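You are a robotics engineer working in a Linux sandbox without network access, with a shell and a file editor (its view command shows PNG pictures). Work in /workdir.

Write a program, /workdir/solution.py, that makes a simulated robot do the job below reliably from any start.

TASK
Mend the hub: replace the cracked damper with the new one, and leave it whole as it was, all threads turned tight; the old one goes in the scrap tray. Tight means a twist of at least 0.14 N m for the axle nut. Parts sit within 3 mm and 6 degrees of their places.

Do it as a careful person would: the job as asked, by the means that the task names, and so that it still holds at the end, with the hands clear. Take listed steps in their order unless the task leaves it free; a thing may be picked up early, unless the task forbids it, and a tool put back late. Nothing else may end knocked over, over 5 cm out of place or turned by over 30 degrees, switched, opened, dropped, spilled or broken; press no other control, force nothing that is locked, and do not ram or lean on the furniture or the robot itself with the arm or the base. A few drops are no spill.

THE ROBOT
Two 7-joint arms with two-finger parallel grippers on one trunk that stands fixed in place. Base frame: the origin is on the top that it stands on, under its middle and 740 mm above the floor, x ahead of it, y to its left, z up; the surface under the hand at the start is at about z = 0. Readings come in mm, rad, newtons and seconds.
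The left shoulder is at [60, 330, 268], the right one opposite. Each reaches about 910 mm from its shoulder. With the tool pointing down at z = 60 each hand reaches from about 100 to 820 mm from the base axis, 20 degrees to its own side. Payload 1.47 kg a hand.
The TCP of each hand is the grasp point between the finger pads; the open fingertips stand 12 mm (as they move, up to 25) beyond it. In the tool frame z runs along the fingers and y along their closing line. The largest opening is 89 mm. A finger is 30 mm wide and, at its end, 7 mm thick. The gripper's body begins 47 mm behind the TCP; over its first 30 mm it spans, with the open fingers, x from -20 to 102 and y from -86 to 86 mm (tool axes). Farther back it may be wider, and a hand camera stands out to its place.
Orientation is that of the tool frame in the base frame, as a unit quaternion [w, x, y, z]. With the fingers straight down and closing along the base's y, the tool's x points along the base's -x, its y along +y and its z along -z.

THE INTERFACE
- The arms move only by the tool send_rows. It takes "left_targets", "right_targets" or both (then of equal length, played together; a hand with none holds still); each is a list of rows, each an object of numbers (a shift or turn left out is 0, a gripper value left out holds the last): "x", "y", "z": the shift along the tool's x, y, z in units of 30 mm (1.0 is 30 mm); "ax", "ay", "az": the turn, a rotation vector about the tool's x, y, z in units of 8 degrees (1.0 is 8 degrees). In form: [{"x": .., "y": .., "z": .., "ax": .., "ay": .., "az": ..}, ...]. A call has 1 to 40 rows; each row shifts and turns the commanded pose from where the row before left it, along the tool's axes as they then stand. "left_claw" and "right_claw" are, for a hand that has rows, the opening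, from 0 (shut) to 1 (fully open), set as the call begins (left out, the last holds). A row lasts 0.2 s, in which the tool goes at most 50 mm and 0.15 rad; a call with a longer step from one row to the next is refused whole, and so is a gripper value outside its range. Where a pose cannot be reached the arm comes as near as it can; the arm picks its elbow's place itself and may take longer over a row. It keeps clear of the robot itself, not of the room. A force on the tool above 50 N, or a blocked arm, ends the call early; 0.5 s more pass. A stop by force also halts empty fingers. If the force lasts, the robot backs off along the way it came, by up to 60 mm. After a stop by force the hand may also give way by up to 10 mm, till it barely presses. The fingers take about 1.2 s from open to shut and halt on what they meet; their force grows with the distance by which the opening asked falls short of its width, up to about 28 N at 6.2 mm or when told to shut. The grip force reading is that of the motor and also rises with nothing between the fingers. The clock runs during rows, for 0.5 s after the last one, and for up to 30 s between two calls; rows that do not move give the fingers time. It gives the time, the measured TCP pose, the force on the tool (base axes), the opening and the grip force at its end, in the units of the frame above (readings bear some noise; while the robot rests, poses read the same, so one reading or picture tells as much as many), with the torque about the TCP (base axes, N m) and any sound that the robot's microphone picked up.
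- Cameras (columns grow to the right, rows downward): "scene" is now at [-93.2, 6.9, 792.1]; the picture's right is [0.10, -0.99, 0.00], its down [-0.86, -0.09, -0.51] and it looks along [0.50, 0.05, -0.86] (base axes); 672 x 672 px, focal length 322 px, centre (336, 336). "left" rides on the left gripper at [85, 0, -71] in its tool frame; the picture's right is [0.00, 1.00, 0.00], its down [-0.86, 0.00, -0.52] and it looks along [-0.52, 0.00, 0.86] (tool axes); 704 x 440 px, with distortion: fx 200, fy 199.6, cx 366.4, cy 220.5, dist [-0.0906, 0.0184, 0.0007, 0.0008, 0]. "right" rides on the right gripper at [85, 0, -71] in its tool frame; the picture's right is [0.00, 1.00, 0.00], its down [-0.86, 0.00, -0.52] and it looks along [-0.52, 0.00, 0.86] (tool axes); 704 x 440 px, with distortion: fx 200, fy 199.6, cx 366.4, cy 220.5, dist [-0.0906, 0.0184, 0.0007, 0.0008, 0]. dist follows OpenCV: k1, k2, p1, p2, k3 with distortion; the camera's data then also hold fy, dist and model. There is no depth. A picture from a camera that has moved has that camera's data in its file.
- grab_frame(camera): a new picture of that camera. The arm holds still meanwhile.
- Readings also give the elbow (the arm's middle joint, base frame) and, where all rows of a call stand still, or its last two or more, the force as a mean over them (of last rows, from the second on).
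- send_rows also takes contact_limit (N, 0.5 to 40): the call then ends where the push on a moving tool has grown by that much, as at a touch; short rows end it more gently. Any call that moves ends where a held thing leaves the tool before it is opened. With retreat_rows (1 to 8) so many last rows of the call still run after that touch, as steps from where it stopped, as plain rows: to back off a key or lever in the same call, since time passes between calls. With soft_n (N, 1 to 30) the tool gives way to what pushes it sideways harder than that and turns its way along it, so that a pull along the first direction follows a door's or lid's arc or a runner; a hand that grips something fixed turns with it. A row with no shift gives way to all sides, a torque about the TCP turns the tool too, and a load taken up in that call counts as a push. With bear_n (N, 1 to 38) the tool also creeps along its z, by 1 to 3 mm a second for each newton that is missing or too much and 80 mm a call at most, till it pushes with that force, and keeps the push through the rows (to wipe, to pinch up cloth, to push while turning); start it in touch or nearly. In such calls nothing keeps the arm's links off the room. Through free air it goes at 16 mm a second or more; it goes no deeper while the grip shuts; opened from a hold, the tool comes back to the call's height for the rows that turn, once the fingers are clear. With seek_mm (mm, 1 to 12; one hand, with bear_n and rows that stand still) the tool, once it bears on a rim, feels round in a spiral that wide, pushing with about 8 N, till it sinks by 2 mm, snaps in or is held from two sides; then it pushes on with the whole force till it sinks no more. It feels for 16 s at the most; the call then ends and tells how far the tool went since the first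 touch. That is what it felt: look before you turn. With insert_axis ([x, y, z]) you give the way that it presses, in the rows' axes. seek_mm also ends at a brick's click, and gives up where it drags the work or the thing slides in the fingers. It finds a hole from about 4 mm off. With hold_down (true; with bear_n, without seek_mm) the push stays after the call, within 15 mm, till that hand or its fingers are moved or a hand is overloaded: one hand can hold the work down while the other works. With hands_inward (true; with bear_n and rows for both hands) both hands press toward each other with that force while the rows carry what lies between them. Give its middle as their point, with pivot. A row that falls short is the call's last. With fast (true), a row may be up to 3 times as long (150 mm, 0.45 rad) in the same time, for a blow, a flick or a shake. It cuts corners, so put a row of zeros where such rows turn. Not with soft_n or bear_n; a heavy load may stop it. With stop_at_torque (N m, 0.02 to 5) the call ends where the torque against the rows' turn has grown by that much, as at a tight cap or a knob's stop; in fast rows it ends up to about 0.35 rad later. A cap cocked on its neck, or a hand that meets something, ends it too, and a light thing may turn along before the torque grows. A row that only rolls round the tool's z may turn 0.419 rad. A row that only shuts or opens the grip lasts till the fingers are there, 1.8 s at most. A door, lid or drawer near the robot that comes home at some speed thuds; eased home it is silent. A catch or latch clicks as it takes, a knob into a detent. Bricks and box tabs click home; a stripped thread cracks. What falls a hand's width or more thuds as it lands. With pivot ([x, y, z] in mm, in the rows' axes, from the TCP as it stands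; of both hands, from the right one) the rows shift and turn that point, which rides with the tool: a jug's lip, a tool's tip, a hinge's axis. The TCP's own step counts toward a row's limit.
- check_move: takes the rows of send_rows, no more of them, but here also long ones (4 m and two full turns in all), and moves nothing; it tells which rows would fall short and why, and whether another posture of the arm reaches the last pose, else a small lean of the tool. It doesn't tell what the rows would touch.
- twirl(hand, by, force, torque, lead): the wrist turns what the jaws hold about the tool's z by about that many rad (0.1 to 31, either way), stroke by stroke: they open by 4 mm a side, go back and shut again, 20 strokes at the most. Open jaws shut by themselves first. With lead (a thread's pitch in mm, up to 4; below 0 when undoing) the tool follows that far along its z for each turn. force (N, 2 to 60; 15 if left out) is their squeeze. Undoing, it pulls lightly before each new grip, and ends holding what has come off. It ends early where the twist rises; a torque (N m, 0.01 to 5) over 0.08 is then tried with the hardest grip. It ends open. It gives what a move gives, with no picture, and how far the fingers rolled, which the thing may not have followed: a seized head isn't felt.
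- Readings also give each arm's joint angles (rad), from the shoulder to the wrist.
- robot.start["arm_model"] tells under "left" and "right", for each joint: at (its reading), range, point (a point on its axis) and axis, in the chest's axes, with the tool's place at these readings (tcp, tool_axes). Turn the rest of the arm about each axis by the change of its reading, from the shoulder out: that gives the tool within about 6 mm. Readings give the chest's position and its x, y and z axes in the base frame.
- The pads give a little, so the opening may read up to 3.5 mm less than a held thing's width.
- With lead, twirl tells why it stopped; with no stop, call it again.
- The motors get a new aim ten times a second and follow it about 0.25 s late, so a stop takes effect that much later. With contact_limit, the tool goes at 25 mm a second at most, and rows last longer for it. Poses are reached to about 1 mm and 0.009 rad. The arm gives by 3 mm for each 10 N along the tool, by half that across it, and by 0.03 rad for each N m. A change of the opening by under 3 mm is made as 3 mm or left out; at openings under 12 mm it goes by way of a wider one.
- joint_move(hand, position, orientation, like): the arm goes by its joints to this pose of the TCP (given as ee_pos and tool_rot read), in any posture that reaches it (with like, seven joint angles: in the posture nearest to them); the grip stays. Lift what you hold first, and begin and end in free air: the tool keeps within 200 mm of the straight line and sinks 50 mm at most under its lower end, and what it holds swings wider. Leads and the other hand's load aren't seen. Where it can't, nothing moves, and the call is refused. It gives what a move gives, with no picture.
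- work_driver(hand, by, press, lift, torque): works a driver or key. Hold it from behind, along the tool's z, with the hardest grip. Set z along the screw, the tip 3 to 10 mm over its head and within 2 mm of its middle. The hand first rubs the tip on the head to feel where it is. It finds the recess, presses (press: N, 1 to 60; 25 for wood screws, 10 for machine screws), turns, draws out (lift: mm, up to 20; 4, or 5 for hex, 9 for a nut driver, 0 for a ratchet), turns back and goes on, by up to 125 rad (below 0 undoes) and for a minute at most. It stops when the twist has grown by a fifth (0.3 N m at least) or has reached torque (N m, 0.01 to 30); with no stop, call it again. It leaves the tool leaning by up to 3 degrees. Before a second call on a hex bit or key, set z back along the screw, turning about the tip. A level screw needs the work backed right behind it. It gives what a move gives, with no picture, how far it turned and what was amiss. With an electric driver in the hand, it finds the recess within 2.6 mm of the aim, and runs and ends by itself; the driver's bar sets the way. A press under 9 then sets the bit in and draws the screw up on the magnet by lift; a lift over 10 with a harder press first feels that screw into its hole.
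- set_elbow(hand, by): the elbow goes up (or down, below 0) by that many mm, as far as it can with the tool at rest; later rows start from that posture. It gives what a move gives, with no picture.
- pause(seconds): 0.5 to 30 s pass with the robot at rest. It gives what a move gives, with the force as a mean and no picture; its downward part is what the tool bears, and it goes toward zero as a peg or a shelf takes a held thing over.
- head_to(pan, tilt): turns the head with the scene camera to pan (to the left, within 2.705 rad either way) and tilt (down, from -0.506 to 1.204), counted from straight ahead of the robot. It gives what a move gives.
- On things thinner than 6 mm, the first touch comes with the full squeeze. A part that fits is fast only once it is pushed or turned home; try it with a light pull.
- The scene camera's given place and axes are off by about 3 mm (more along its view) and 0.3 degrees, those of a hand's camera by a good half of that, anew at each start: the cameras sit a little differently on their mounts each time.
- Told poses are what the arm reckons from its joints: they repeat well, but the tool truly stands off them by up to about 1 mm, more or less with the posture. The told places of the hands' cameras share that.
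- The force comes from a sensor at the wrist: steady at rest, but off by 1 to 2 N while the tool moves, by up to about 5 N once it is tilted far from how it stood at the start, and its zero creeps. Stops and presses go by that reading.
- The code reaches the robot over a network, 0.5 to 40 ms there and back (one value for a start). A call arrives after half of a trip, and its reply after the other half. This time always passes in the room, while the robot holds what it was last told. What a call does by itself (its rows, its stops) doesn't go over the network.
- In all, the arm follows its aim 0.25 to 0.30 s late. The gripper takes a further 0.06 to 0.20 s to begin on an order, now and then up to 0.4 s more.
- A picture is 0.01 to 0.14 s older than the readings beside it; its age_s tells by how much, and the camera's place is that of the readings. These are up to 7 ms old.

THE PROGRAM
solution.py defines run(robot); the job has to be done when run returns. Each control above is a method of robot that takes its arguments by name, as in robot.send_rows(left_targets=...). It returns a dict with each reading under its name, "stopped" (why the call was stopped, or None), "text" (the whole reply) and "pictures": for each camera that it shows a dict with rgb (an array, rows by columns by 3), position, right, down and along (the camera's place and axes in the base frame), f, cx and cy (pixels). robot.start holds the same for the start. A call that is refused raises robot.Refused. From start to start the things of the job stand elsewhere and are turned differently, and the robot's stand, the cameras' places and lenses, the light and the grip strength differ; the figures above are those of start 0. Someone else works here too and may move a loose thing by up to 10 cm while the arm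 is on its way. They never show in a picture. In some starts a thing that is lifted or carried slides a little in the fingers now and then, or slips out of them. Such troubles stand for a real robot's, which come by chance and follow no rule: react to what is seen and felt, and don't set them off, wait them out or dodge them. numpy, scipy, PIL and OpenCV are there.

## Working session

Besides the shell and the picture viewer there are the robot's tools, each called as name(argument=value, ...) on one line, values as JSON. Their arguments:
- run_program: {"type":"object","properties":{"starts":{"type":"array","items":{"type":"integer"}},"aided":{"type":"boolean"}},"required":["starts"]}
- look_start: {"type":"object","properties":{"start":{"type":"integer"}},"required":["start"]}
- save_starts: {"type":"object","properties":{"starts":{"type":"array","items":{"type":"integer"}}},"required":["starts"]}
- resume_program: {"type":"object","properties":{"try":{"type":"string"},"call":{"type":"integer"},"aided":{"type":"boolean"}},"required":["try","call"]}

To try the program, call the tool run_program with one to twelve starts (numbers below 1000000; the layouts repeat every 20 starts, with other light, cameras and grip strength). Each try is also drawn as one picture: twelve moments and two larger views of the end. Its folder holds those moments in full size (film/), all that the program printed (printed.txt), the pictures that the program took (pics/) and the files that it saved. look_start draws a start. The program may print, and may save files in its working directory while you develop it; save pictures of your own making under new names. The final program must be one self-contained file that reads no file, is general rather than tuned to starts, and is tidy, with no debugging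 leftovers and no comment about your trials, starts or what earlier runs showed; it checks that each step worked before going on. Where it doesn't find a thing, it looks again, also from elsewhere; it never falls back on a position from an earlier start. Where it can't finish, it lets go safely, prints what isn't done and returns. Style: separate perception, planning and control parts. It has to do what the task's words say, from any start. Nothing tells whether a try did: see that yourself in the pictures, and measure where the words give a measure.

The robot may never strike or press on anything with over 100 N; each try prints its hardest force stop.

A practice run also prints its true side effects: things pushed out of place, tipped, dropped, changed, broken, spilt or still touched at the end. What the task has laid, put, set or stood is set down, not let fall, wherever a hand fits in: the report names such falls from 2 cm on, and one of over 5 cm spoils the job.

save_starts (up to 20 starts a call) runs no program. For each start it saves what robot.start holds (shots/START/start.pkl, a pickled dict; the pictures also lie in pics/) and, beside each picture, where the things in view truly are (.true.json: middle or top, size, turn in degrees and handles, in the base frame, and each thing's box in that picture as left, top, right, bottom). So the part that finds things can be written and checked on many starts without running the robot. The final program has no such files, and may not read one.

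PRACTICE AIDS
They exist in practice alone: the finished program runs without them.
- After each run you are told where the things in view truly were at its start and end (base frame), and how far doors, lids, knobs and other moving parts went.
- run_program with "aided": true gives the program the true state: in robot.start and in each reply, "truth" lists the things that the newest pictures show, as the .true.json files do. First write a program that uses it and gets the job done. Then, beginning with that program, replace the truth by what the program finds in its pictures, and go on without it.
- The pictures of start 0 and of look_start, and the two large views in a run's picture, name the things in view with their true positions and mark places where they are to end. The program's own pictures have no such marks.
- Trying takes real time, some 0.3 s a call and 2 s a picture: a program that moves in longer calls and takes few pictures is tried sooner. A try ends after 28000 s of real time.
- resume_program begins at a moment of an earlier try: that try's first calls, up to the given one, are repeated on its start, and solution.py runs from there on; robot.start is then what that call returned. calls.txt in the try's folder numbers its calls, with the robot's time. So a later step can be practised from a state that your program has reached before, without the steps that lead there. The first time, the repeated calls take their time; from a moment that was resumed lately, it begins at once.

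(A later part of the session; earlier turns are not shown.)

```bash
cd /workdir; wc -l src/*.py; cat src/10_geometry.py src/20_parts.py
```

```text
  179 src/10_geometry.py
  197 src/20_parts.py
  404 src/30_vision.py
  298 src/40_planning.py
  180 src/50_control.py
  410 src/60_job.py
 1668 total
"""Mend the hub: take it apart, swap the cracked damper for the new one, and build it up again.

Lengths are in mm and forces in N. Angles are in degrees unless a name says otherwise.
A pose is a 4 x 4 matrix. The file has four parts: models, perception, planning and control.
"""
import math
from contextlib import suppress
from copy import copy
from dataclasses import dataclass, replace
from functools import lru_cache, partial
from itertools import product

import cv2
import numpy as np
from scipy.ndimage import maximum_filter
from scipy.spatial import ConvexHull
from scipy.spatial.transform import Rotation


# ======================================================================================
# Models: frames, and the shapes of the parts
# ======================================================================================

def turn(axis, degrees):
    return small_move(degrees * np.eye(6)[3 + "xyz".index(axis)])


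def shift(x=0.0, y=0.0, z=0.0):
    pose = np.eye(4)
    pose[:3, 3] = x, y, z
    return pose


def upright(x, y, z, yaw=0.0):
    return shift(x, y, z) @ turn("z", yaw)


def raised(pose, height):
    return shift(z=height) @ pose


def backed(tool, distance):
    """A tool pose drawn back along its fingers."""
    return tool @ shift(z=-distance)


def spun(pose, angle):
    """A pose turned about the vertical through its origin."""
    return shift(*pose[:3, 3]) @ turn("z", angle) @ shift(*-pose[:3, 3]) @ pose


def small_move(step):
    """The pose made of a shift step[:3] and a rotation vector step[3:]."""
    pose = shift(*step[:3])
    pose[:3, :3] = cv2.Rodrigues(np.radians(np.asarray(step[3:], float)))[0]
    return pose


def step_between(start, goal):
    """The step that small_move turns into the way from start to goal."""
    way = inverse(start) @ goal
    return np.r_[way[:3, 3], np.degrees(Rotation.from_matrix(way[:3, :3]).as_rotvec())]


def apply(pose, points):
    return np.asarray(points, float) @ pose[:3, :3].T + pose[:3, 3]


def inverse(pose):
    return np.linalg.inv(pose)


def heading(pose):
    """The turn about the vertical of a pose whose z points more or less up or down."""
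    up = math.copysign(1.0, pose[2, 2])
    return math.degrees(math.atan2(pose[1, 0] - up * pose[0, 1], pose[0, 0] + up * pose[1, 1]))


def tilt(pose):
    return math.degrees(math.acos(np.clip(pose[2, 2], -1.0, 1.0)))


def wrap(angle, period=360.0):
    return (angle + period / 2) % period - period / 2


def apart(a, b):
    """The level distance between two poses."""
    return float(np.linalg.norm(a[:2, 3] - b[:2, 3]))


def alike(a, b, within):
    """Whether two poses differ by less than so many mm and degrees."""
    return np.abs(step_between(a, b)).max() < within


def ring(radius, z, count=32, centre=(0.0, 0.0), phase=0.0):
    angles = np.radians(phase) + np.arange(count) * 2 * np.pi / count
    return np.c_[centre[0] + radius * np.cos(angles), centre[1] + radius * np.sin(angles), np.full(count, z)]


def prism(radius, low, high, **options):
    return np.vstack([ring(radius, low, **options), ring(radius, high, **options)])


def block(xs, ys, zs):
    return np.stack(np.meshgrid(xs, ys, zs, indexing="ij"), axis=-1).reshape(-1, 3).astype(float)


class Shape:
    """A rigid thing as convex solids, with closed outlines marked on its level faces.

    Edges are kept as sample points with their direction and the normals of the two faces
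    that meet there. Plain solids hide edges but show none of their own. Hollow ones are
    plain, and other things may lie in them.
    """

    def __init__(self, solids=(), marks=(), plain=(), hollow=(), spacing=1.5):
        self.hulls = [ConvexHull(points) for points in [*solids, *plain, *hollow]]
        self.planes = [np.unique(hull.equations.round(5), axis=0) for hull in self.hulls]
        self.filled = self.planes[:len(solids) + len(plain)]
        self.corners = np.vstack([hull.points for hull in self.hulls])
        self.centres = np.array([hull.points.mean(axis=0) for hull in self.hulls])
        self.radii = np.array([np.linalg.norm(hull.points - hull.points.mean(axis=0), axis=1).max() for hull in self.hulls])
        edges = []
        for hull in self.hulls[:len(solids)]:
            normals = hull.equations[:, :3]
            for face, neighbours in enumerate(hull.neighbors):
                for k, other in enumerate(neighbours):
                    if other > face and normals[face] @ normals[other] < 0.9999:
                        a, b = hull.points[np.delete(hull.simplices[face], k)]
                        edges.append((a, b, normals[face], normals[other], normals[face] @ normals[other] < 0.8))
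        for outline, facing in marks:
            normal = np.array([0.0, 0.0, facing])
            edges += [(a, b, normal, normal, True) for a, b in zip(outline, np.roll(outline, -1, axis=0))]
        samples = []
        for a, b, first, second, sharp in edges:
            length = np.linalg.norm(b - a)
            count = max(1, round(length / spacing))
            samples += [[*(a + (b - a) * (i + 0.5) / count), *((b - a) / length), *first, *second, sharp]
                        for i in range(count)]
        samples = np.array(samples, float).reshape(-1, 13)
        points, _, first, second = np.split(samples[:, :12], 4, axis=1)
        flush = self.holds(points + 0.2 * (first - second)) | self.holds(points + 0.2 * (second - first))
        samples = samples[~flush | self.holds(points + 0.2 * (first + second)) | (first == second).all(axis=1)]
        self.points, self.tangents, self.first, self.second = np.split(samples[:, :12], 4, axis=1)
        self.sharp = samples[:, 12] > 0

    def drawn_in(self, points):
        """Points of the surface, moved a little way into the body."""
        return 0.8 * points + 0.2 * self.corners.mean(axis=0)

    def holds(self, points, depth=0.0):
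        return np.any([(points @ planes[:, :3].T + planes[:, 3]).max(axis=1) < -depth for planes in self.filled], axis=0)

    def hides(self, eye, points, margin):
        """Which points lie behind this shape, grown by margin, as seen from eye (all in its frame)."""
        hidden, sight, centres = np.zeros(len(points), bool), points - eye, self.centres - eye
        along, square = centres @ sight.T, (sight * sight).sum(axis=1)
        share = np.clip(along / square, 0, 1)
        near = (centres * centres).sum(axis=1)[:, None] - share * (2 * along - share * square) < (self.radii[:, None] + 2) ** 2
        for index in np.flatnonzero(near.any(axis=1)):
            planes, rays = self.planes[index], near[index] & ~hidden
            slope = planes[:, :3] @ sight[rays].T + 1e-9
            crossing = (margin - planes[:, :3] @ eye - planes[:, 3])[:, None] / slope
            hidden[rays] = np.where(slope < 0, crossing, 0.0).max(axis=0) < np.where(slope > 0, crossing, 1.0).min(axis=0)
        return hidden

    def edges(self, pose, eye, screens=()):
        """The points and directions (own frame) of the edges seen from eye past (shape, pose) screens."""
        local_eye = apply(inverse(pose), eye)
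        sight = local_eye - self.points
        first, second = (sight * self.first).sum(1) > 0, (sight * self.second).sum(1) > 0
        keep = np.flatnonzero((first != second) | (first & self.sharp))
        keep = keep[~self.hides(local_eye, self.points[keep], -0.25)]
        for shape, place in screens:
            into = inverse(place)
            keep = keep[~shape.hides(apply(into, eye), apply(into @ pose, self.points[keep]), 0.8)]
        return self.points[keep], self.tangents[keep]


SPROCKET_TOP = 38.7
LEVEL, UPSIDE_DOWN = np.eye(4), turn("x", 180)


def polar(radius, angle):
    return radius * math.cos(math.radians(angle)), radius * math.sin(math.radians(angle))


def bore(radius, height):
    return [(ring(radius, height, 24), 1), (ring(radius, 0.0, 24), -1)]


def carrier_shape(whole=True):
    """The sprocket with its boss, or the round boss alone."""
    top = SPROCKET_TOP
    boss = np.vstack([ring(23.85, top, 64), ring(23.2, 53.0, 64)])
    rings = [(ring(radius, 55.0, count), 1) for radius, count in ((18.3, 48), (10.9, 32), (6.3, 20))]
    if not whole:
        return Shape([boss], rings)
    teeth = [(*polar(radius, 10 * tooth + angle), top) for tooth in range(36)
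             for angle, radius in ((-1.5, 69.4), (1.5, 69.4), (4.3, 76.0), (5.7, 76.0))]
    holes = [(ring(6.45, top, 12, polar(56.9, angle)), 1) for angle in range(0, 360, 45)]
    bolts = [prism(6.2, top, top + 5.5, count=6, centre=polar(40.4, angle)) for angle in range(45, 360, 90)]
    return Shape([boss, *bolts], [(np.array(teeth), 1), *holes, *rings],
                 [prism(76.0, top - 5, top), prism(56.0, 0.0, top), prism(18.3, top, 55.0)], spacing=2.5)


def damper_shape(squeeze=1.0):
    """Two rubber blocks and the bridge that joins them. The origin lies 40 mm out from the axle, along x."""
    def layer(side, z, inset):
        outer, inner, gap, slot = 57.0 - inset, 26.4 + inset, 5.5 + inset, 2.6 + inset / 2
        arc = np.linspace(math.asin(slot / outer), math.pi / 4 - math.asin(gap / outer), 5)
        ends = (math.asin(slot / inner), math.pi / 4 - math.asin(gap / inner))
        return [(radius * math.cos(angle) - 40, side * squeeze * radius * math.sin(angle), z)
                for radius, angles in ((outer, arc), (inner, ends)) for angle in angles]

    blocks = [np.array([point for z, inset in ((0, 1.4), (4, 0), (21, 0), (24, 1.4)) for point in layer(side, z, inset)])
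              for side in (1, -1)]
    return Shape([*blocks, block((-6.3, 8.9), (-3.35, 3.35), (19, 24))])


def tray_shape():
    walls = [block((-70, 70), (side * 46, side * 50), (0, 28)) for side in (1, -1)]
    walls += [block((side * 66, side * 70), (-46, 46), (0, 28)) for side in (1, -1)]
    return Shape([*walls, block((-66, 66), (-46, 46), (0, 4))], spacing=4.0)


FULL_OPENING, CAMERA = 89.0, (85.0, 0.0, -71.0)
SLACK = 12.0


def finger_reach(width):
    """How far the fingertips stand beyond the TCP at this opening."""
    return math.sqrt(60.0 ** 2 - ((width - 14) / 2) ** 2) - 34.8


def hand_down(x, y, z, direction):
    """The tool pose with the fingers straight down and the camera standing out in this direction."""
    return upright(x, y, z, direction) @ turn("x", 180)


def finger_points(width, side, profile):
    """Corners of one finger in the tool frame, from (back from the tip, out from the pad) pairs."""
    return np.array([(x, side * (width / 2 + out), finger_reach(width) - back)
                     for back, out in profile for x in (-15, 0, 15)])


def hand_shape(width):
    """What of the hand stands in its own camera's way."""
    profiles = (((0, 0), (0, 7), (18, 11), (48, 0), (48, 11)), ((42, 0), (40, 17), (80, 42), (90, 0)))
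    fingers = [finger_points(width, side, profile) for side in (1, -1) for profile in profiles]
    return Shape(plain=[*fingers, block((-40, 15), (-58, 58), (-120, -44))])


@lru_cache(maxsize=64)
def hand_points(width):
    """Points on the outside of fingers, body, camera and wrist, in the tool frame."""
    profile = ((0, 0), (0, 7), (18, 11), (30, 11), (42, 18), (55, 25), (68, 35), (85, 42))
    return np.vstack([finger_points(width, 1, profile), finger_points(width, -1, profile),
                      block((-22, 0, 22), np.linspace(-45, 45, 7), (-47,)),
                      block((-40, 40), (-40, -20, 0, 20, 40), (-80,)),
                      block(np.linspace(30, 104, 7), (-16, 0, 16), (-68,)),
                      *(ring(50, -back, 8) for back in range(120, 300, 40))])


@dataclass(frozen=True, eq=False)
class Grip:
    """A way to hold a part."""
    tool: np.ndarray              # the tool's pose in the part's frame
    width: float
    opening: float                # with which the fingers come in
    drawback: float = 0.0
    slack: float = 0.0            # how far above its place the part may be let go, for the fingertips' sake
    feel: float = 0.0             # how much farther the fingertips go, to touch what the part lies on


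def pinches(width, opening, tips, directions, x=0.0, asides=(0,), drawback=0.0, feel=0.0):
    """Grips from above, with the fingertips at the given height in the part's frame."""
    return tuple(Grip(hand_down(x, 0, tips + finger_reach(width), direction) @ shift(aside), width, opening,
                      drawback + abs(aside) / 10, feel=feel) for direction in directions for aside in asides)


def pinches_round(width, opening, frames, depths):
    """Grips that close along the y of a frame and come from all round it, the tips so deep past its origin."""
    ways = [frame @ turn("y", angle) @ turn("z", flip) for frame in frames for angle in range(0, 360, 15) for flip in (0, 180)]
    return tuple(Grip(way @ shift(aside, 0, depth - finger_reach(width)), width, opening,
                      1 + (max(depths) - depth) / 5 + abs(aside) / 20, slack=SLACK)
                 for way in ways for depth in depths for aside in (-7, 0, 7))


def diameters(height, angles):
    return [upright(0, 0, height, angle) for angle in angles]


@dataclass(frozen=True, eq=False)
class Part:
    """A thing on the bench. Its origin is the middle of its underside."""
    name: str
    shape: Shape
    colour: str
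    period: float                 # the turn after which it looks the same; 0 if it is round
    seat: float = 0.0             # the height of its underside on the whole hub
    grips: tuple = ()             # the grips with which it can be fitted
    spare_grips: tuple = ()       # further grips, for where it lies awkwardly
    attitudes: tuple = (LEVEL,)   # the ways in which it can rest, from upright to the farthest from that
    weight: float = 0.0
    squeezed: Shape = None        # its shape in the fingers, if it is soft

    @property
    def height(self):
        return float(self.shape.corners[:, 2].max())

    @property
    def radius(self):
        return float(np.linalg.norm(self.shape.corners[:, :2], axis=1).max())

    def middle(self, pose):
        return apply(pose, (0.0, 0.0, self.height / 2))

    def likeness(self, pose):
        """How near a pose comes to each of the attitudes, from -1 to 1."""
        return [attitude[2, :3] @ pose[2, :3] for attitude in self.attitudes]

    def plainest(self, pose):
        """Of the poses that look like this one, the nearest to an attitude."""
        return max((pose @ turn("z", angle) for angle in range(0, 360, self.period or 2)), key=lambda pose: max(self.likeness(pose)))

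    def leanings(self):
        """Attitudes some 30 degrees apart that cover the ways in which it may lean."""
        slopes = range(0, round(max(60, *map(tilt, self.attitudes))) + 1, 30)
        counts = [max(1, round(math.sin(math.radians(slope)) * self.period / 30)) for slope in slopes]
        return [turn("y", slope) @ turn("z", self.period * k / count) for slope, count in zip(slopes, counts) for k in range(count)]

    def resting(self, attitude):
        """Its pose when it lies on the level z = 0 in this attitude, its middle over the origin."""
        return shift(*-self.middle(attitude)[:2], -apply(attitude, self.shape.corners)[:, 2].min()) @ attitude


ALL_ROUND = range(0, 360, 30)
NUT = Part("axle nut", Shape([prism(10.95, 1.8, 13, count=6), prism(12.2, 0, 1.8)], bore(5.9, 13), spacing=1.2),
           "brass", 60, 167.5, pinches(19.0, 36, 2.5, range(0, 360, 60)),
           pinches_round(19.0, 36, diameters(6.5, (0, 60, 120)), (0, 2.5, 5))
           + pinches_round(21.5, 36, diameters(6.5, (90,)), (0, 2.5, 5)),
           (LEVEL, turn("x", 90), turn("y", 90), UPSIDE_DOWN))
WASHER = Part("washer", Shape([prism(13.95, 0, 2.5, count=48)], bore(6.7, 2.5), spacing=1.2), "brass", 0, 165.0,
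              pinches(28.0, 40, -4.0, ALL_ROUND)
              + pinches(28.0, 35, -0.5, ALL_ROUND, asides=(-7, 0, 7), drawback=2.0, feel=1.5))
COLLAR = Part("collar", Shape([prism(10.9, 0, 18, count=40)], bore(6.8, 18), spacing=1.2),
              "steel", 0, 147.0, pinches(22.0, 38, 4.0, ALL_ROUND),
              pinches_round(22.0, 36, diameters(9, range(0, 180, 30)), (0, 3, 6)), (LEVEL, turn("y", 90)))
CARRIER = Part("sprocket carrier", carrier_shape(), "steel", 90, 92.0, pinches(47.5, 64, 40.5, range(0, 360, 90)),
               weight=6.8)
NEW_DAMPER = Part("new damper", damper_shape(), "black", 360, 88.0, pinches(70.0, 81, 16.0, (0, 180), x=14.0),
                  pinches_round(70.0, 84, [shift(4, 0, 12)], (-3, 3, 9))
                  + pinches_round(34.0, 50, [upright(0, 0, 12, 90)], (-4, 2, 8))
                  + pinches_round(24.0, 40, [shift(2, 0, 12) @ turn("x", 90)], (0, 10)),
                  (LEVEL, turn("y", 90), turn("y", -90), turn("x", 90) @ turn("z", 45), turn("x", -90) @ turn("z", -45),
                   UPSIDE_DOWN), squeezed=damper_shape(0.96))
OLD_DAMPER = replace(NEW_DAMPER, name="cracked damper", colour="tan", spare_grips=(),  # scrap may be put down in any way
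                     grips=NEW_DAMPER.grips + tuple(replace(grip, drawback=grip.drawback + 5) for grip in NEW_DAMPER.spare_grips))
TRAY = Part("scrap tray", tray_shape(), "red", 180)
REST = Part("washer rest", Shape([block((-25, 25), (-3, 3), (0, 7))]), "tan", 180)
BOSS = carrier_shape(whole=False)

# The hub on its block, and the board. Their frame lies on the bench under the axle, with x away from the robot.
BOARD_TOP, BLOCK_TOP, RIM_TOP, AXLE_TOP = 12.0, 34.5, 103.0, 184.0
BOARD_X, BOARD_Y = (-82.0, 218.0), (-400.0, 400.0)
REST_PLACE = shift(48, -332, BOARD_TOP)
TRAY_FLOOR = 4.0
THREAD_PITCH, THREAD_START = 1.25, 174.5
POCKETS = [upright(0, 0, NEW_DAMPER.seat, angle) @ shift(40) for angle in range(45, 360, 90)]
HUB = Shape([block((-79.7, 79.7), (-79.7, 79.7), (BOARD_TOP, BLOCK_TOP))],
            [(ring(radius, z, 64), 1) for radius, z in ((74.1, 86.8), (25.5, 107.0), (15.9, 107.0))],
            [prism(74, BLOCK_TOP, 86.7), prism(25.4, 86.7, 106.9), prism(6.0, RIM_TOP, AXLE_TOP, count=12)],
            [prism(63.5, 86.7, RIM_TOP)], spacing=2.5)
```

```bash
cd /workdir; cat src/40_planning.py
```

```text
# ======================================================================================
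# Planning
# ======================================================================================

WRIST, WRIST_OFFSET = 250.0, 76.0  # the wrist lies so far behind the TCP, and so far off the tool's axis
UPPER_ARM, FOREARM = 298.0, 351.0
LEAST_STRETCH, MOST_STRETCH, MOST_TWIST, MOST_LEAN = 110.0, 635.0, 165.0, 64.0
ELBOW_ROOM = 240.0                # an elbow that stands farther out from the shoulder may swing into the wall
TURNING_HEIGHT = 250.0            # the hand changes its lean up here, where no two joints of the arm come in line
TOUCH = 1.5                       # fingertips that feel their way down may be planned this far into a surface
PARKING = {NUT: (160, -45), COLLAR: (160, 15), CARRIER: (55, -185)}
SPARE_ROOM = ((140, -130), (150, 60), (130, 150))


class Obstacle:
    """All the room under some points: their level outline, up to the highest of them."""

    def __init__(self, points, passable=True):
        self.sides = ConvexHull(points[:, :2]).equations
        self.top = float(points[:, 2].max())
        self.passable = passable

    def distances(self, points):
        return (self.sides[:, :2] @ points[:, :2].T + self.sides[:, 2:]).max(axis=0)

    def gap(self, points):
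        """The room left by the points. Height counts fourfold, as the hand feels its way down."""
        return float(np.maximum(self.distances(points), 4 * (points[:, 2] - self.top)).min())


def opposite_shoulder(shoulder):
    """The room that the other arm's shoulder claims while that arm rests."""
    return Obstacle(ring(105, 345, centre=(shoulder[0] + 15, math.copysign(45, shoulder[1]) - shoulder[1])))


class Bench:
    """What is known of the bench: where the hub stands, and where each thing was last seen."""

    def __init__(self, hub, shoulders):
        self.board = self.hub = hub
        self.places = {part: self.seat(part) for part in (NUT, WASHER, COLLAR, CARRIER)}
        self.places[REST] = hub @ REST_PLACE
        self.missing = {TRAY: hub @ shift(70, 280), NEW_DAMPER: hub @ shift(20, 170)}
        self.disturbed, self.fallen = set(), set()
        self.dead_ends = []       # (part, pose) where a part seemed to lie, but could not be got at
        self.full_pockets = list(POCKETS)
        board, table = block(BOARD_X, BOARD_Y, (BOARD_TOP,)), block((-900, 900), (-900, 900), (0,))
        shirt = block((-150, 300), (BOARD_Y[1] + 50, 700), (90,))
        leaflet = [block((BOARD_X[1] + 10 + top / 3, 500), (-570, -20), (top + 90,)) for top in (0, 90, 180)]
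        self.surroundings = [Obstacle(apply(hub, points)) for points in (board, table, shirt, *leaflet)]
        self.surroundings += [Obstacle(ring(radius, top, centre=centre), passable=False) for centre, radius, top
                              in [((10, 0), 55, 600), *((shoulder[:2], 80, 330) for shoulder in shoulders)]]

    def seat(self, part):
        return raised(self.hub, part.seat)

    def on_axle(self, pose):
        return apart(pose, self.hub) < 5 and CARRIER.seat - 5 < pose[2, 3] < AXLE_TOP and pose[2, 2] > 0

    def in_pocket(self, pose):
        steps = [np.abs(step_between(self.hub @ pocket, pose)) for pocket in POCKETS]
        return any(step[:3].max() < 3.5 and step[3:].max() < 6 for step in steps)

    def in_tray(self, part):
        corners = apply(inverse(self.places[TRAY]) @ self.places[part], part.shape.corners)
        return (np.abs(corners[:, :2]) < TRAY.shape.corners[:, :2].max(axis=0)).all() and corners[:, 2].min() < TRAY_FLOOR + 6

    def seated(self, pose):
        return self.on_axle(pose) or self.in_pocket(pose)

    @property
    def covered(self):
        return CARRIER in self.places and np.abs(step_between(self.seat(CARRIER), self.places[CARRIER])[:3]).max() < 3

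    def move_hub(self, hub):
        self.places.update({part: hub @ inverse(self.hub) @ pose for part, pose in self.places.items() if self.seated(pose)})
        self.hub = hub

    def note(self, part, pose):
        self.places[part] = shift(*(self.hub - pose)[:2, 3]) @ pose if self.on_axle(pose) else pose
        self.missing.pop(part, None)

    def last_seen(self, part):
        return self.places.get(part, self.missing.get(part))

    def lose(self, part, near):
        self.places.pop(part, None)
        self.missing[part] = near

    def disturb(self, part):
        """Notes that a part may now lie in any way."""
        self.lose(part, self.last_seen(part))
        self.disturbed.add(part)

    def landings(self, part, near):
        """Where a part that was lost near a place may lie: level poses, each with its half width and the attitudes."""
        below = shift(*near[:2, 3], BOARD_TOP)
        top = raised(self.hub, CARRIER.seat + SPROCKET_TOP if self.covered else RIM_TOP + 6)
        return [(below, 230, part.attitudes), (below, 110, part.leanings()), (raised(self.hub, BLOCK_TOP), 90, part.attitudes),
                (top, 60, part.leanings()), (self.seat(part), 45 if part.period == 360 else 10, [LEVEL])]

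    def things(self, without=()):
        """The shape and pose of the hub and of all that lies on and around it."""
        things = [] if HUB in without else [(HUB, self.hub)]
        things += [(NEW_DAMPER.shape, self.hub @ pocket) for pocket in self.full_pockets]
        return things + [(part.shape, pose) for part, pose in self.places.items() if part not in without]

    def obstacles(self, without=()):
        return self.surroundings + [Obstacle(apply(pose, hull.points))
                                    for shape, pose in self.things(without) for hull in shape.hulls]

    def free_spot(self, part, wish, room=25.0):
        """The place on the board nearest to wish (board frame) with that much room round the part."""
        edge = part.radius + 10
        spots = block(*(np.arange(low + edge, high - edge, 5) for low, high in (BOARD_X, BOARD_Y)), (BOARD_TOP,))
        gaps = np.min([obstacle.distances(apply(self.board, spots))
                       for obstacle in self.obstacles([part]) if obstacle.top > BOARD_TOP + 1], axis=0)
        cost = np.linalg.norm(spots[:, :2] - wish, axis=1) + 30 * np.maximum(part.radius + room - gaps, 0)
        return self.board @ shift(*spots[cost.argmin()])

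    def clearance(self, part, pose):
        """How far a part has to rise to come free of a place."""
        if self.on_axle(pose):
            return AXLE_TOP - pose[2, 3]
        return 25.0 if apply(pose, part.shape.corners)[:, 2].min() > BOARD_TOP + 2 else 5.0


def all_round(pose, step=30):
    """The pose turned about the vertical in steps."""
    return [spun(pose, angle) for angle in range(0, 360, step)]


def gap_between(part, first, second):
    """How far a part has moved or turned from one pose to the other, in mm."""
    turned = abs(wrap(step_between(first, second)[5], part.period)) if part.period else 0.0
    return max(float(np.linalg.norm(part.middle(first) - part.middle(second))), math.radians(turned) * min(part.radius, 30) / 2)


def bearing(shoulder, pose):
    return math.degrees(math.atan2(pose[1, 3] - shoulder[1], pose[0, 3] - shoulder[0]))


def elbow_reach(ahead, above):
    """How far behind the shoulder the elbow stands when the wrist is so far ahead of it and above it."""
    stretch = math.hypot(ahead, above)
    spread = np.clip((UPPER_ARM ** 2 + stretch ** 2 - FOREARM ** 2) / (2 * UPPER_ARM * stretch), -1, 1)
    return -UPPER_ARM * math.cos(math.atan2(above, ahead) + math.acos(spread))


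def awkwardness(hand, tool, widths, obstacles):
    """How tight a tool pose is for the arm and among the obstacles; infinite if it cannot be had.

    Poses like one that has failed before count as tighter.
    """
    wrist, lean = backed(tool, WRIST), 180 - tilt(tool)
    reach = float(np.linalg.norm(wrist[:2, 3] - hand.shoulder[:2]))
    ahead, above = max(reach - WRIST_OFFSET, 1.0), wrist[2, 3] - hand.shoulder[2]
    stretch, twist = math.hypot(ahead, above), abs(wrap(heading(tool) - bearing(hand.shoulder, wrist)))
    margins = [(MOST_STRETCH - stretch) / 4, (min(stretch, reach) - LEAST_STRETCH) / 5, ELBOW_ROOM - elbow_reach(ahead, above),
               (MOST_TWIST - twist) / 2, 2 * (MOST_LEAN - lean)]
    if min(margins) <= 0:
        return math.inf
    points = apply(tool, np.vstack([hand_points(width) for width in widths]))
    for obstacle in [hand.neighbour, *obstacles]:
        margins.append(obstacle.gap(points))
        if margins[-1] <= 0:
            return math.inf
    setbacks = sum(apart(tool, pose) < 50 and np.trace(tool[:3, :3].T @ pose[:3, :3]) > 2.8 for pose in hand.setbacks)
    return float(np.exp(-np.array(margins) / 6).sum()) + twist / 3000 + reach / 5000 + lean / 100 + 3 * setbacks


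@dataclass
class Plan:
    """Which hand takes a part with which grip, and a function that lists where the part may go."""
    hand: "Hand"
    grip: Grip
    goals: callable
    cost: float


def easiest_goal(hand, grip, tool, held, goals, obstacles):
    """The cost and pose of the easiest goal for a part that is held like this by a hand now at tool."""
    def cost(goal):
        end = raised(goal, TOUCH + grip.slack) @ inverse(held)
        return (awkwardness(hand, end, (grip.width, grip.opening), obstacles)
                + abs(wrap(heading(end) - heading(tool))) / 3000)

    return min(((cost(goal), goal) for goal in goals), key=lambda entry: entry[0])


def plan_carry(hands, grips, start, goals, obstacles):
    """The easiest plan by which to take a part from start to one of the poses that goals() lists, or None."""
    beginnings = [(grip.drawback + awkwardness(hand, raised(start, TOUCH) @ grip.tool, (grip.width, grip.opening), obstacles),
                   hand, grip) for hand in hands for grip in grips]
    best, poses = Plan(None, None, goals, math.inf), goals()
    for first, hand, grip in sorted(beginnings, key=lambda entry: entry[0]):
        if first < best.cost:
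            cost = first + easiest_goal(hand, grip, start @ grip.tool, inverse(grip.tool), poses, obstacles)[0]
            best = min(best, Plan(hand, grip, goals, cost), key=lambda plan: plan.cost)
    return best if best.hand else None


def spare_places(bench, part, attitude):
    """A function that lists poses in this attitude on free parts of the board.

    A part on its side is laid lengthwise on the board, where a hand has room to lean over either end.
    """
    return lambda: [pose for wish in SPARE_ROOM for pose in all_round(bench.free_spot(part, wish, 50) @ part.resting(attitude))
                    if abs(pose[:3, 2] @ bench.board[:3, 0]) < 0.3]


def plan_relay(hands, bench, part):
    """A plan that moves an awkwardly lying part to a free place, or None.

    It is turned as nearly upright as one grip allows. If none can turn it, it goes to where one can.
    """
    start, grips, obstacles = bench.places[part], part.grips + part.spare_grips, bench.obstacles([part])
    rank = np.argmax(part.likeness(start))

    def righting(pose):
        plans = (plan_carry(hands, grips, pose, spare_places(bench, part, attitude), obstacles) for attitude in part.attitudes[:rank])
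        return next(filter(None, plans), None)

    def moving():
        places = [pose for pose in spare_places(bench, part, part.attitudes[rank])() if rank == 0 or righting(pose)]
        return plan_carry(hands, grips, start, lambda: places, obstacles) if places else None

    return righting(start) or moving()


def plan_drag(hands, bench, part):
    """For a part that is hemmed in: a hand, and the poses between which its shut fingertips draw it out. Or None."""
    pose, obstacles, strokes = bench.places[part], bench.obstacles([part]), []
    heights = apply(pose, part.shape.corners)[:, 2]
    walls = [obstacle for obstacle in obstacles if obstacle.top > heights.min() + 3]
    for direction in ALL_ROUND:
        way = [upright(*part.middle(pose)[:2], heights.max(), direction) @ shift(x) for x in (0, 15, 30, 45)]
        if all(wall.distances(np.array(way)[1:, :3, 3]).min() > 0.8 * part.radius for wall in walls):
            for lean, flip in product((20, 35, 50), (90, 270)):
                stroke = [place @ turn("y", lean) @ hand_down(-7, 0, finger_reach(0), flip) for place in (way[0], way[-1])]
                strokes += [(sum(awkwardness(hand, tool, [0], obstacles) for tool in stroke), hand, stroke) for hand in hands]
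    cost, hand, stroke = min(strokes, key=lambda entry: entry[0], default=(math.inf, None, None))
    return (hand, *stroke) if cost < math.inf else None


def viewpoint(hands, target, height, back, obstacles):
    """The easiest hand and tool pose that look down on a place, from higher up if need be."""
    views = [(hand, hand_down(*target[:2, 3], height + extra, direction) @ shift(-back - extra), extra)
             for hand in hands for direction in ALL_ROUND for extra in (0, 70, 140)]
    return min(views, key=lambda view: view[2] + awkwardness(view[0], view[1], [FULL_OPENING], obstacles))[:2]


def close_viewpoints(hands, bench, part, pose):
    """A hand, and three tool poses in which its camera has a clear and close view of a part from different sides."""
    middle, obstacles = part.middle(pose), bench.obstacles()
    lowest = apply(pose, part.shape.corners)[:, 2].max() + 40 + part.radius / 2

    def clear(tool):
        return not any(shape.hides(apply(inverse(place) @ tool, CAMERA), apply(inverse(place), [middle + (0, 0, 10)]), 0).any()
                       for shape, place in bench.things() if not bench.on_axle(pose))

    tools = [(extra / 60, hand_down(*middle[:2], lowest + extra, direction)) for direction in ALL_ROUND for extra in (0, 40, 80, 130, 190)]
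    tools = [(cost + 20 * (not clear(tool)), tool) for cost, tool in tools]
    choices = []
    for hand in hands:
        rated, chosen = [(cost + awkwardness(hand, tool, [FULL_OPENING], obstacles), tool) for cost, tool in tools], []
        for _ in range(3):
            chosen.append(min(rated, key=lambda entry: entry[0]))
            rated = [(cost + 4 * max(tool[:2, 0] @ chosen[-1][1][:2, 0] + 0.3, 0) ** 2, tool) for cost, tool in rated]
        choices.append((sum(cost for cost, _ in chosen), hand, [tool for cost, tool in chosen if cost < math.inf]))
    return min(choices, key=lambda entry: entry[0])[1:]


def route(hand, goal, points, obstacles):
    """Legs of tool poses up, across and down to the goal that keep the points (tool frame) over the obstacles.

    The hand turns the way round that keeps its last joint within its range.
    """
    start = hand.aim
    swing = wrap(bearing(hand.shoulder, backed(goal, WRIST)) - bearing(hand.shoulder, backed(start, WRIST)))
    spin = wrap(hand.twist + heading(goal) - heading(start) - swing) - hand.twist + swing
    leans = [step_between(hand_down(*pose[:3, 3], heading(pose)), pose) for pose in (start, goal)]

    def between(share, height):
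        return (hand_down(*(start[:2, 3] + share * (goal[:2, 3] - start[:2, 3])), height, heading(start) + share * spin)
                @ small_move((1 - share) * leans[0] + share * leans[1]))

    swept = np.vstack([apply(between(share, 0.0), points) for share in np.linspace(0, 1, 25)])
    height = max(BOARD_TOP + 25 - swept[:, 2].min(), TURNING_HEIGHT * (np.abs(leans[0] - leans[1]).max() > 15))
    for obstacle in obstacles:
        near = obstacle.distances(swept) < 15
        if obstacle.passable and near.any():
            height = max(height, obstacle.top + 15 - swept[near, 2].min())
    first, last = max(start[2, 3], height), max(goal[2, 3], height)
    shares = np.linspace(0, 1, math.ceil(max(abs(spin) / 150, np.linalg.norm(leans) / 20)) + 2)[1:]
    return [between(0, first)], [between(share, first + share * (last - first)) for share in shares], [goal]
```

```bash
cd /workdir; cat src/60_job.py
```

```text
LOOKOUT = 225.0
TIGHT_TORQUE = 0.25
NUDGES = [upright(x, y, 0, angle) for x, y, angle
          in ((0, 0, 0), (1, 0, 0), (-1.5, 0, 1.5), (0, 0, -1.5), (1, 1, 3), (0, -1, -3))]


class Worker:
    """Finds parts, takes them and puts them down. Each skill checks its result, and raises Mishap where it failed."""

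    def __init__(self, robot):
        link = Link(robot)
        self.hands = [Hand(link, side) for side in ("right", "left")]
        self.bench = None

    def attempt(self, action, tries=10):
        """Runs an action till it goes well. After a mishap the hands are emptied and the hub is looked at again."""
        for count in range(tries):
            try:
                if count and self.bench:
                    self.set_down()
                    self.see_hub(self.look_down(self.bench.hub, back=85))
                return action()
            except Mishap as mishap:
                print(f"Mishap: {mishap}.")
                if isinstance(mishap, Slip):
                    self.bench.lose(mishap.part, mishap.pose)
                    self.bench.fallen.add(mishap.part)
        raise Stuck("too many mishaps")

    # ---- moving about

    def travel(self, hand, goal, opening=None):
        """Takes a hand to a pose, after the other hand has made room."""
        for other in self.hands:
            if other is not hand and not alike(other.pose, other.rest_pose, 20):
                self.fly(other, other.rest_pose)
        self.fly(hand, goal, opening)

    def fly(self, hand, goal, opening=None):
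        """Takes a hand to a pose, over all that is in the way."""
        hand.raise_elbow()
        hand.unwind()
        points = np.vstack([hand_points(width) for width in (hand.width, hand.width if opening is None else opening)])
        if hand.load:
            points, opening = np.vstack([points, apply(hand.load.pose, hand.load.part.shape.corners[::3])]), None
        obstacles = self.bench.obstacles() if self.bench else []
        hand.move(*route(hand, goal, points, obstacles), pace=32.0 if hand.load else 45.0, opening=opening)

    def withdraw(self):
        self.set_down()
        for hand in sorted(self.hands, key=lambda hand: -apart(hand.pose, hand.rest_pose)):
            self.fly(hand, hand.rest_pose)

    # ---- looking

    def look_from(self, hand, tool):
        """A view from a tool pose, or from as near to it as the arm gets."""
        with suppress(Unreachable):
            self.travel(hand, tool, FULL_OPENING)
        return hand.look()

    def survey(self):
        """Finds the hub, and learns from views all round it how each camera sits on its hand and tints what it sees."""
        carrier = self.find_sprocket()
        shoulders = [hand.shoulder for hand in self.hands]
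        self.bench = Bench(raised(carrier, -carrier[2, 3]), shoulders)
        for hand in reversed(self.hands):
            facing = bearing(hand.shoulder, carrier)
            views = [self.look_from(hand, hand_down(*carrier[:2, 3], height, facing + turned) @ shift(-back))
                     for turned, back, height in ((0, 0, 300), (110, 0, 215), (0, 85, 215), (-110, 0, 215), (0, 0, 215))]
            screens = self.bench.things([CARRIER])
            mount, seen = calibrate(views, carrier, screens)
            if min(match(view, CARRIER.shape, seen, screens) for view in views) < FAIR_MATCH:
                raise Mishap(f"the {hand.side} camera does not show the sprocket clearly")
            if hand is self.hands[-1]:
                carrier = upright(*seen[:2, 3], CARRIER.seat, heading(seen))
                self.bench = Bench(raised(carrier, -CARRIER.seat), shoulders)
            hand.correct(shift(*(carrier - seen)[:3, 3]), mount,
                         np.median([tint(view, CARRIER.shape, seen, screens) + view.cast for view in views], axis=0))

    def find_sprocket(self):
        right, left = self.hands
        for hand, y in ((right, None), (left, None), (right, -130), (right, -330), (left, 100), (left, 300)):
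            view = hand.look() if y is None else self.look_from(hand, hand_down(300, y, 340, bearing(hand.shoulder, shift(300, y))))
            pose = find(view, CARRIER, shift(330, hand.pose[1, 3] / 2, CARRIER.seat), 330)
            if pose is not None:
                return upright(*pose[:3, 3], wrap(heading(pose), 90))
        raise Stuck("the hub is not to be seen")

    def look_down(self, target, back=40.0):
        """A view of a place from high above it. A hand with a load keeps the field to itself."""
        loaded = [hand for hand in self.hands if hand.load]
        return self.look_from(*viewpoint(loaded or self.hands, target, LOOKOUT + 40 * len(loaded), back, self.bench.obstacles()))

    def see_hub(self, view, screens=()):
        """Notes where the hub stands, if the view shows it well."""
        bench = self.bench
        hub = hub_pose(view, bench.hub, bench.covered, [*bench.things([HUB, CARRIER] if bench.covered else [HUB]), *screens])
        if hub is not None:
            bench.move_hub(hub)

    def find_missing(self, *parts):
        for part in parts:
            if part in self.bench.missing:
                self.search(part)

    def search(self, part):
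        """Looks for a missing part from above, first where it was and then all over the board."""
        bench, near = self.bench, self.bench.missing[part]
        inspected = [pose for thing, pose in bench.dead_ends if thing is part]
        spots = [bench.board @ shift(x, y) for x in (-30, 170) for y in (-310, -110, 110, 310)]
        for spot in [near, *sorted(spots, key=lambda spot: apart(spot, near))]:
            view = self.look_down(spot, back=-30 if part in bench.disturbed else 40)
            if part in bench.disturbed:
                pose = self.follow_up(part, suspects(view, part, bench.landings(part, spot), bench.things()), inspected)
            else:
                pose = find(view, part, shift(*spot[:2, 3], BOARD_TOP), 220, bench.things(), count=10)
            if pose is not None:
                return bench.note(part, pose)
        if part in bench.disturbed or not part.grips:
            raise Stuck(f"the {part.name} is not to be seen")
        bench.disturbed.add(part)
        self.search(part)

    def follow_up(self, part, leads, inspected):
        """Looks closely at the first few suspects from three sides, and at no place more than twice. Returns a pose or None."""
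        for _ in range(3):
            leads = [lead for lead in leads if sum(apart(other, lead) < 20 for other in inspected) < 2]
            if not leads:
                break
            inspected.append(leads[0])
            hand, tools = close_viewpoints(self.hands, self.bench, part, leads[0])
            views = []
            for tool in tools:
                with suppress(Unreachable):
                    self.travel(hand, tool, FULL_OPENING)
                    views.append(hand.look())
            pose = locate(views, part, leads[0], self.bench.things()) if len(views) > 1 else None
            if pose is not None:
                return part.plainest(pose)
            leads = [lead for lead in leads if apart(lead, leads[0]) > 20]
        return None

    def see_again(self, view, part, screens=()):
        """Notes where a part now is. Returns how far that is from its last place: infinite if it is missing."""
        bench = self.bench
        seated = bench.seated(bench.places[part])
        if seated:
            self.see_hub(view, screens)
        expected, screens = bench.places[part], [*bench.things([part]), *screens]
        pose = confirm(view, part, expected, screens) if seated else find(view, part, expected, 30, screens, count=4)
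        if pose is None:
            bench.lose(part, expected)
            return math.inf
        bench.note(part, pose)
        return gap_between(part, expected, pose)

    # ---- taking

    def bring(self, part, goals, host=None):
        """Takes a part from wherever it is to one of the poses that goals() lists, on or in host."""
        for _ in range(6):
            plan = self.approach(part, goals)
            self.take(part, plan)
            if plan.goals is goals:
                return self.put(plan.hand, goals, host)
            self.put(plan.hand, plan.goals)
        raise Stuck(f"the {part.name} cannot be set upright")

    def approach(self, part, goals):
        """Brings a hand close over a part that lies still, ready to take it. Returns the plan."""
        bench = self.bench
        for _ in range(8):
            self.find_missing(part)
            plan = (plan_carry(self.hands, part.grips, bench.places[part], goals, bench.obstacles([part]))
                    or plan_relay(self.hands, bench, part))
            if plan is None:
                self.drag_out(part)
                continue
            hand = plan.hand
            self.travel(hand, backed(bench.places[part] @ plan.grip.tool, HOVER), plan.grip.opening)
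            if self.see_again(hand.look(), part) < 8:
                hand.move(backed(bench.places[part] @ plan.grip.tool, HOVER - 8))
                if self.see_again(hand.look(), part) < 1.5:
                    return plan
        raise Mishap(f"the {part.name} does not stay in its place")

    def drag_out(self, part):
        """Draws a part into the open, with shut fingertips pressed lightly on top of it."""
        plan = plan_drag(self.hands, self.bench, part)
        if plan is None:
            self.bench.dead_ends.append((part, self.bench.places[part]))
            self.bench.disturb(part)
            raise Mishap(f"there is no room to take the {part.name}")
        hand, start, end = plan
        self.travel(hand, backed(start, HOVER), 0)
        self.bench.disturb(part)
        hand.move(backed(start, 10))
        hand.move(raised(start, -4), pace=3, contact_limit=3)
        hand.move(shift(*(end - start)[:3, 3]) @ hand.aim, pace=4, bear_n=4)
        hand.move(backed(hand.aim, HOVER))

    def reach_down(self, part, plan):
        """Brings the open fingers round the part. From here on it counts as disturbed, till it is seen at rest again."""
        hand, tool = plan.hand, self.bench.places[part] @ plan.grip.tool
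        self.bench.disturb(part)
        hand.move(backed(tool, -plan.grip.feel), pace=5, contact_limit=6)
        if np.linalg.norm(step_between(tool, hand.pose)[:3]) > 2.5:
            hand.setbacks.append(tool)
            hand.move(backed(tool, HOVER))
            raise Mishap(f"the fingers met something on the way down to the {part.name}")

    def take(self, part, plan):
        hand, grip, start = plan.hand, plan.grip, self.bench.places[part]
        self.reach_down(part, plan)
        if part is NUT and self.bench.on_axle(start):
            self.unscrew(hand)
            held = inverse(grip.tool)
        else:
            hand.set_opening(0)
            held = inverse(hand.pose) @ start
            held[1, 3] = inverse(grip.tool)[1, 3]
        if not -4 < hand.width - grip.width < 6:
            hand.setbacks.append(hand.pose)
            hand.let_go(grip.opening)
            raise Mishap(f"the fingers did not close well on the {part.name}")
        hand.load = Load(part, grip, held)
        hand.move(raised(hand.aim, self.bench.clearance(part, start) + 12), pace=8)

    # ---- putting

    def put(self, hand, goals, host=None):
        """Sets the held part down at one of the poses that goals() lists. Unless it may have toppled, looks that it is there."""
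        bench, part, grip = self.bench, hand.load.part, hand.load.grip
        for nudge in NUDGES:
            goal = self.line_up(hand, goals, host)
            if self.lower(hand, goal @ nudge):
                break
        else:
            raise Mishap(f"the {part.name} does not go into its place")
        bench.lose(part, goal)
        hand.let_go(grip.opening)
        if not grip.slack:
            bench.note(part, goal)
            if self.see_again(hand.look(), part) > 10:
                bench.disturb(part)
                raise Mishap(f"the {part.name} does not lie as it was put")
            bench.disturbed.discard(part)

    def set_down(self):
        """Lays what the hands hold on a free place, just as it hangs."""
        for hand in self.hands:
            if hand.load:
                load = hand.load
                load.grip, hanging = replace(load.grip, slack=SLACK), hand.pose @ load.pose
                self.put(hand, spare_places(self.bench, load.part, shift(*-hanging[:3, 3]) @ hanging))

    def line_up(self, hand, goals, host):
        """Brings the held part over its easiest goal, and looks at both again. Returns the goal."""
        bench, load = self.bench, hand.load
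        for _ in range(5):
            self.find_missing(host)
            cost, goal = easiest_goal(hand, load.grip, hand.pose, load.pose, goals(), bench.obstacles())
            if cost == math.inf:
                raise Mishap(f"the {load.part.name} cannot be put down as it is held")
            self.travel(hand, raised(goal, bench.clearance(load.part, goal) + 16 + load.grip.slack) @ inverse(load.pose))
            if load.grip.slack and host is None:
                return goal
            view = hand.look()
            held = held_pose(view, load.part, hand.pose, load.pose, bench.things())
            load.pose = load.pose if held is None else held
            screens = [(load.part.shape, hand.pose @ load.pose)]
            if bench.seated(goal):
                self.see_hub(view, screens)
            if host is None or self.see_again(view, host, screens) < 5:
                return min(goals(), key=lambda pose: np.linalg.norm(step_between(goal, pose)))
        raise Mishap(f"the {host.name} does not stay in its place")

    def lower(self, hand, goal):
        """Lowers the held part till it touches. Returns whether it is home; if not, it is lifted again."""
        bench, load = self.bench, hand.load
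        tool = goal @ inverse(load.pose)
        clear = raised(tool, bench.clearance(load.part, goal) + 6 + load.grip.slack)
        hand.move(clear)
        hand.move(raised(tool, -8), pace=3, contact_limit=load.part.weight + 4)
        while bench.seated(goal) and hand.pose[2, 3] > tool[2, 3] + 2:
            if (hand.seek(8, 3) if bench.on_axle(goal) else hand.seek(4, 2)) < 1.5:
                break
        if hand.pose[2, 3] < tool[2, 3] + (4 if bench.seated(goal) else 10 + load.grip.slack):
            return True
        hand.move(raised(hand.aim, clear[2, 3] + 10 - hand.aim[2, 3]), pace=8)
        return False

    # ---- the nut

    def square_up(self, hand):
        """With open fingers: back onto the axle's line, and round by whole flats to give the wrist room."""
        hand.set_opening(NUT.grips[0].opening)
        hand.move([hand_down(*self.bench.hub[:2, 3], hand.pose[2, 3], heading(hand.pose) - share * 60 * round(hand.twist / 60))
                   for share in (0.5, 1.0)])

    def unscrew(self, hand):
        for _ in range(8):
            if "come off" in hand.twirl(-12.0, 1.0):
                return
            self.square_up(hand)
        hand.let_go(NUT.grips[0].opening)
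        raise Mishap("the nut does not come off")

    def screw_down(self, hand):
        """Turns the nut on. Returns whether its twist rose to the tight torque."""
        for _ in range(5):
            if "torque asked" in hand.twirl(14.0, TIGHT_TORQUE):
                return True
            self.square_up(hand)
        return False


class Repair(Worker):
    """The steps of the job. Each may be begun again after a mishap."""

    def __init__(self, robot):
        super().__init__(robot)
        self.pocket = None

    def steps(self):
        return [("find the hub", self.survey),
                *((f"take off the {part.name}", partial(self.park, part)) for part in (NUT, WASHER, COLLAR, CARRIER)),
                ("find the cracked damper", self.find_cracked),
                ("put the cracked damper in the tray", self.scrap),
                ("fit the new damper", self.fit_damper),
                *((f"refit the {part.name}", partial(self.refit, part)) for part in (CARRIER, COLLAR, WASHER)),
                ("refit and tighten the axle nut", self.tighten),
                ("check that the cracked damper is still in the tray", self.check_tray)]

    def park(self, part):
        bench = self.bench
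        if part is WASHER:
            self.bring(part, lambda: all_round(raised(bench.places[REST], REST.height)), host=REST)
        else:
            self.bring(part, lambda: all_round(bench.free_spot(part, PARKING[part]), 360 if part is CARRIER else 30))

    def find_cracked(self):
        bench = self.bench
        for back in (85, 40, 120):
            view = self.look_down(bench.hub, back)
            self.see_hub(view)
            self.pocket = cracked_pocket(view, bench.hub)
            if self.pocket is not None:
                bench.full_pockets = [pocket for pocket in POCKETS if pocket is not self.pocket]
                return bench.note(OLD_DAMPER, bench.hub @ self.pocket)
        raise Stuck("no damper looks cracked")

    def scrap(self):
        """Lays the cracked damper in the tray. If it has fallen in, it is taken up and laid down properly."""
        bench = self.bench

        def goals():
            return [bench.places[TRAY] @ upright(0, 0, TRAY_FLOOR, angle) @ OLD_DAMPER.resting(attitude)
                    for attitude in OLD_DAMPER.attitudes for angle in range(0, 360, 90)]

        for _ in range(4):
            self.find_missing(NEW_DAMPER, TRAY, OLD_DAMPER)
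            if bench.in_tray(OLD_DAMPER) and OLD_DAMPER not in bench.fallen:
                return
            bench.fallen.discard(OLD_DAMPER)
            self.bring(OLD_DAMPER, goals, host=TRAY)
        raise Stuck("the cracked damper does not stay in the tray")

    def fit_damper(self):
        self.bring(NEW_DAMPER, lambda: [self.bench.hub @ self.pocket])

    def refit(self, part):
        self.bring(part, lambda: all_round(self.bench.seat(part), 90 if part is CARRIER else 30))

    def tighten(self):
        bench = self.bench
        self.bring(NUT, lambda: all_round(raised(bench.hub, THREAD_START)))
        plan = self.approach(NUT, lambda: [bench.places[NUT]])
        hand = plan.hand
        self.reach_down(NUT, plan)
        tight = self.screw_down(hand) and hand.pose[2, 3] < (bench.seat(NUT) @ plan.grip.tool)[2, 3] + 3.5
        hand.let_go(plan.grip.opening)
        bench.note(NUT, bench.seat(NUT))
        if not tight or self.see_again(hand.look(), NUT) == math.inf:
            bench.disturb(NUT)
            raise Mishap("the nut has not come tight on its seat")

    def check_tray(self):
        bench = self.bench
        view = self.look_down(bench.last_seen(TRAY))
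        for part in (TRAY, OLD_DAMPER):
            if part in bench.places:
                self.see_again(view, part)
        self.scrap()


def run(robot):
    repair = Repair(robot)
    steps = [*repair.steps(), ("take the hands away", repair.withdraw)]
    try:
        while steps:
            repair.attempt(steps[0][1])
            steps.pop(0)
    except Stuck as trouble:
        print(f"Stopped: {trouble}. Not done: {'; '.join(name for name, _ in steps)}.")
        with suppress(Stuck):
            repair.attempt(repair.withdraw, tries=3)
```

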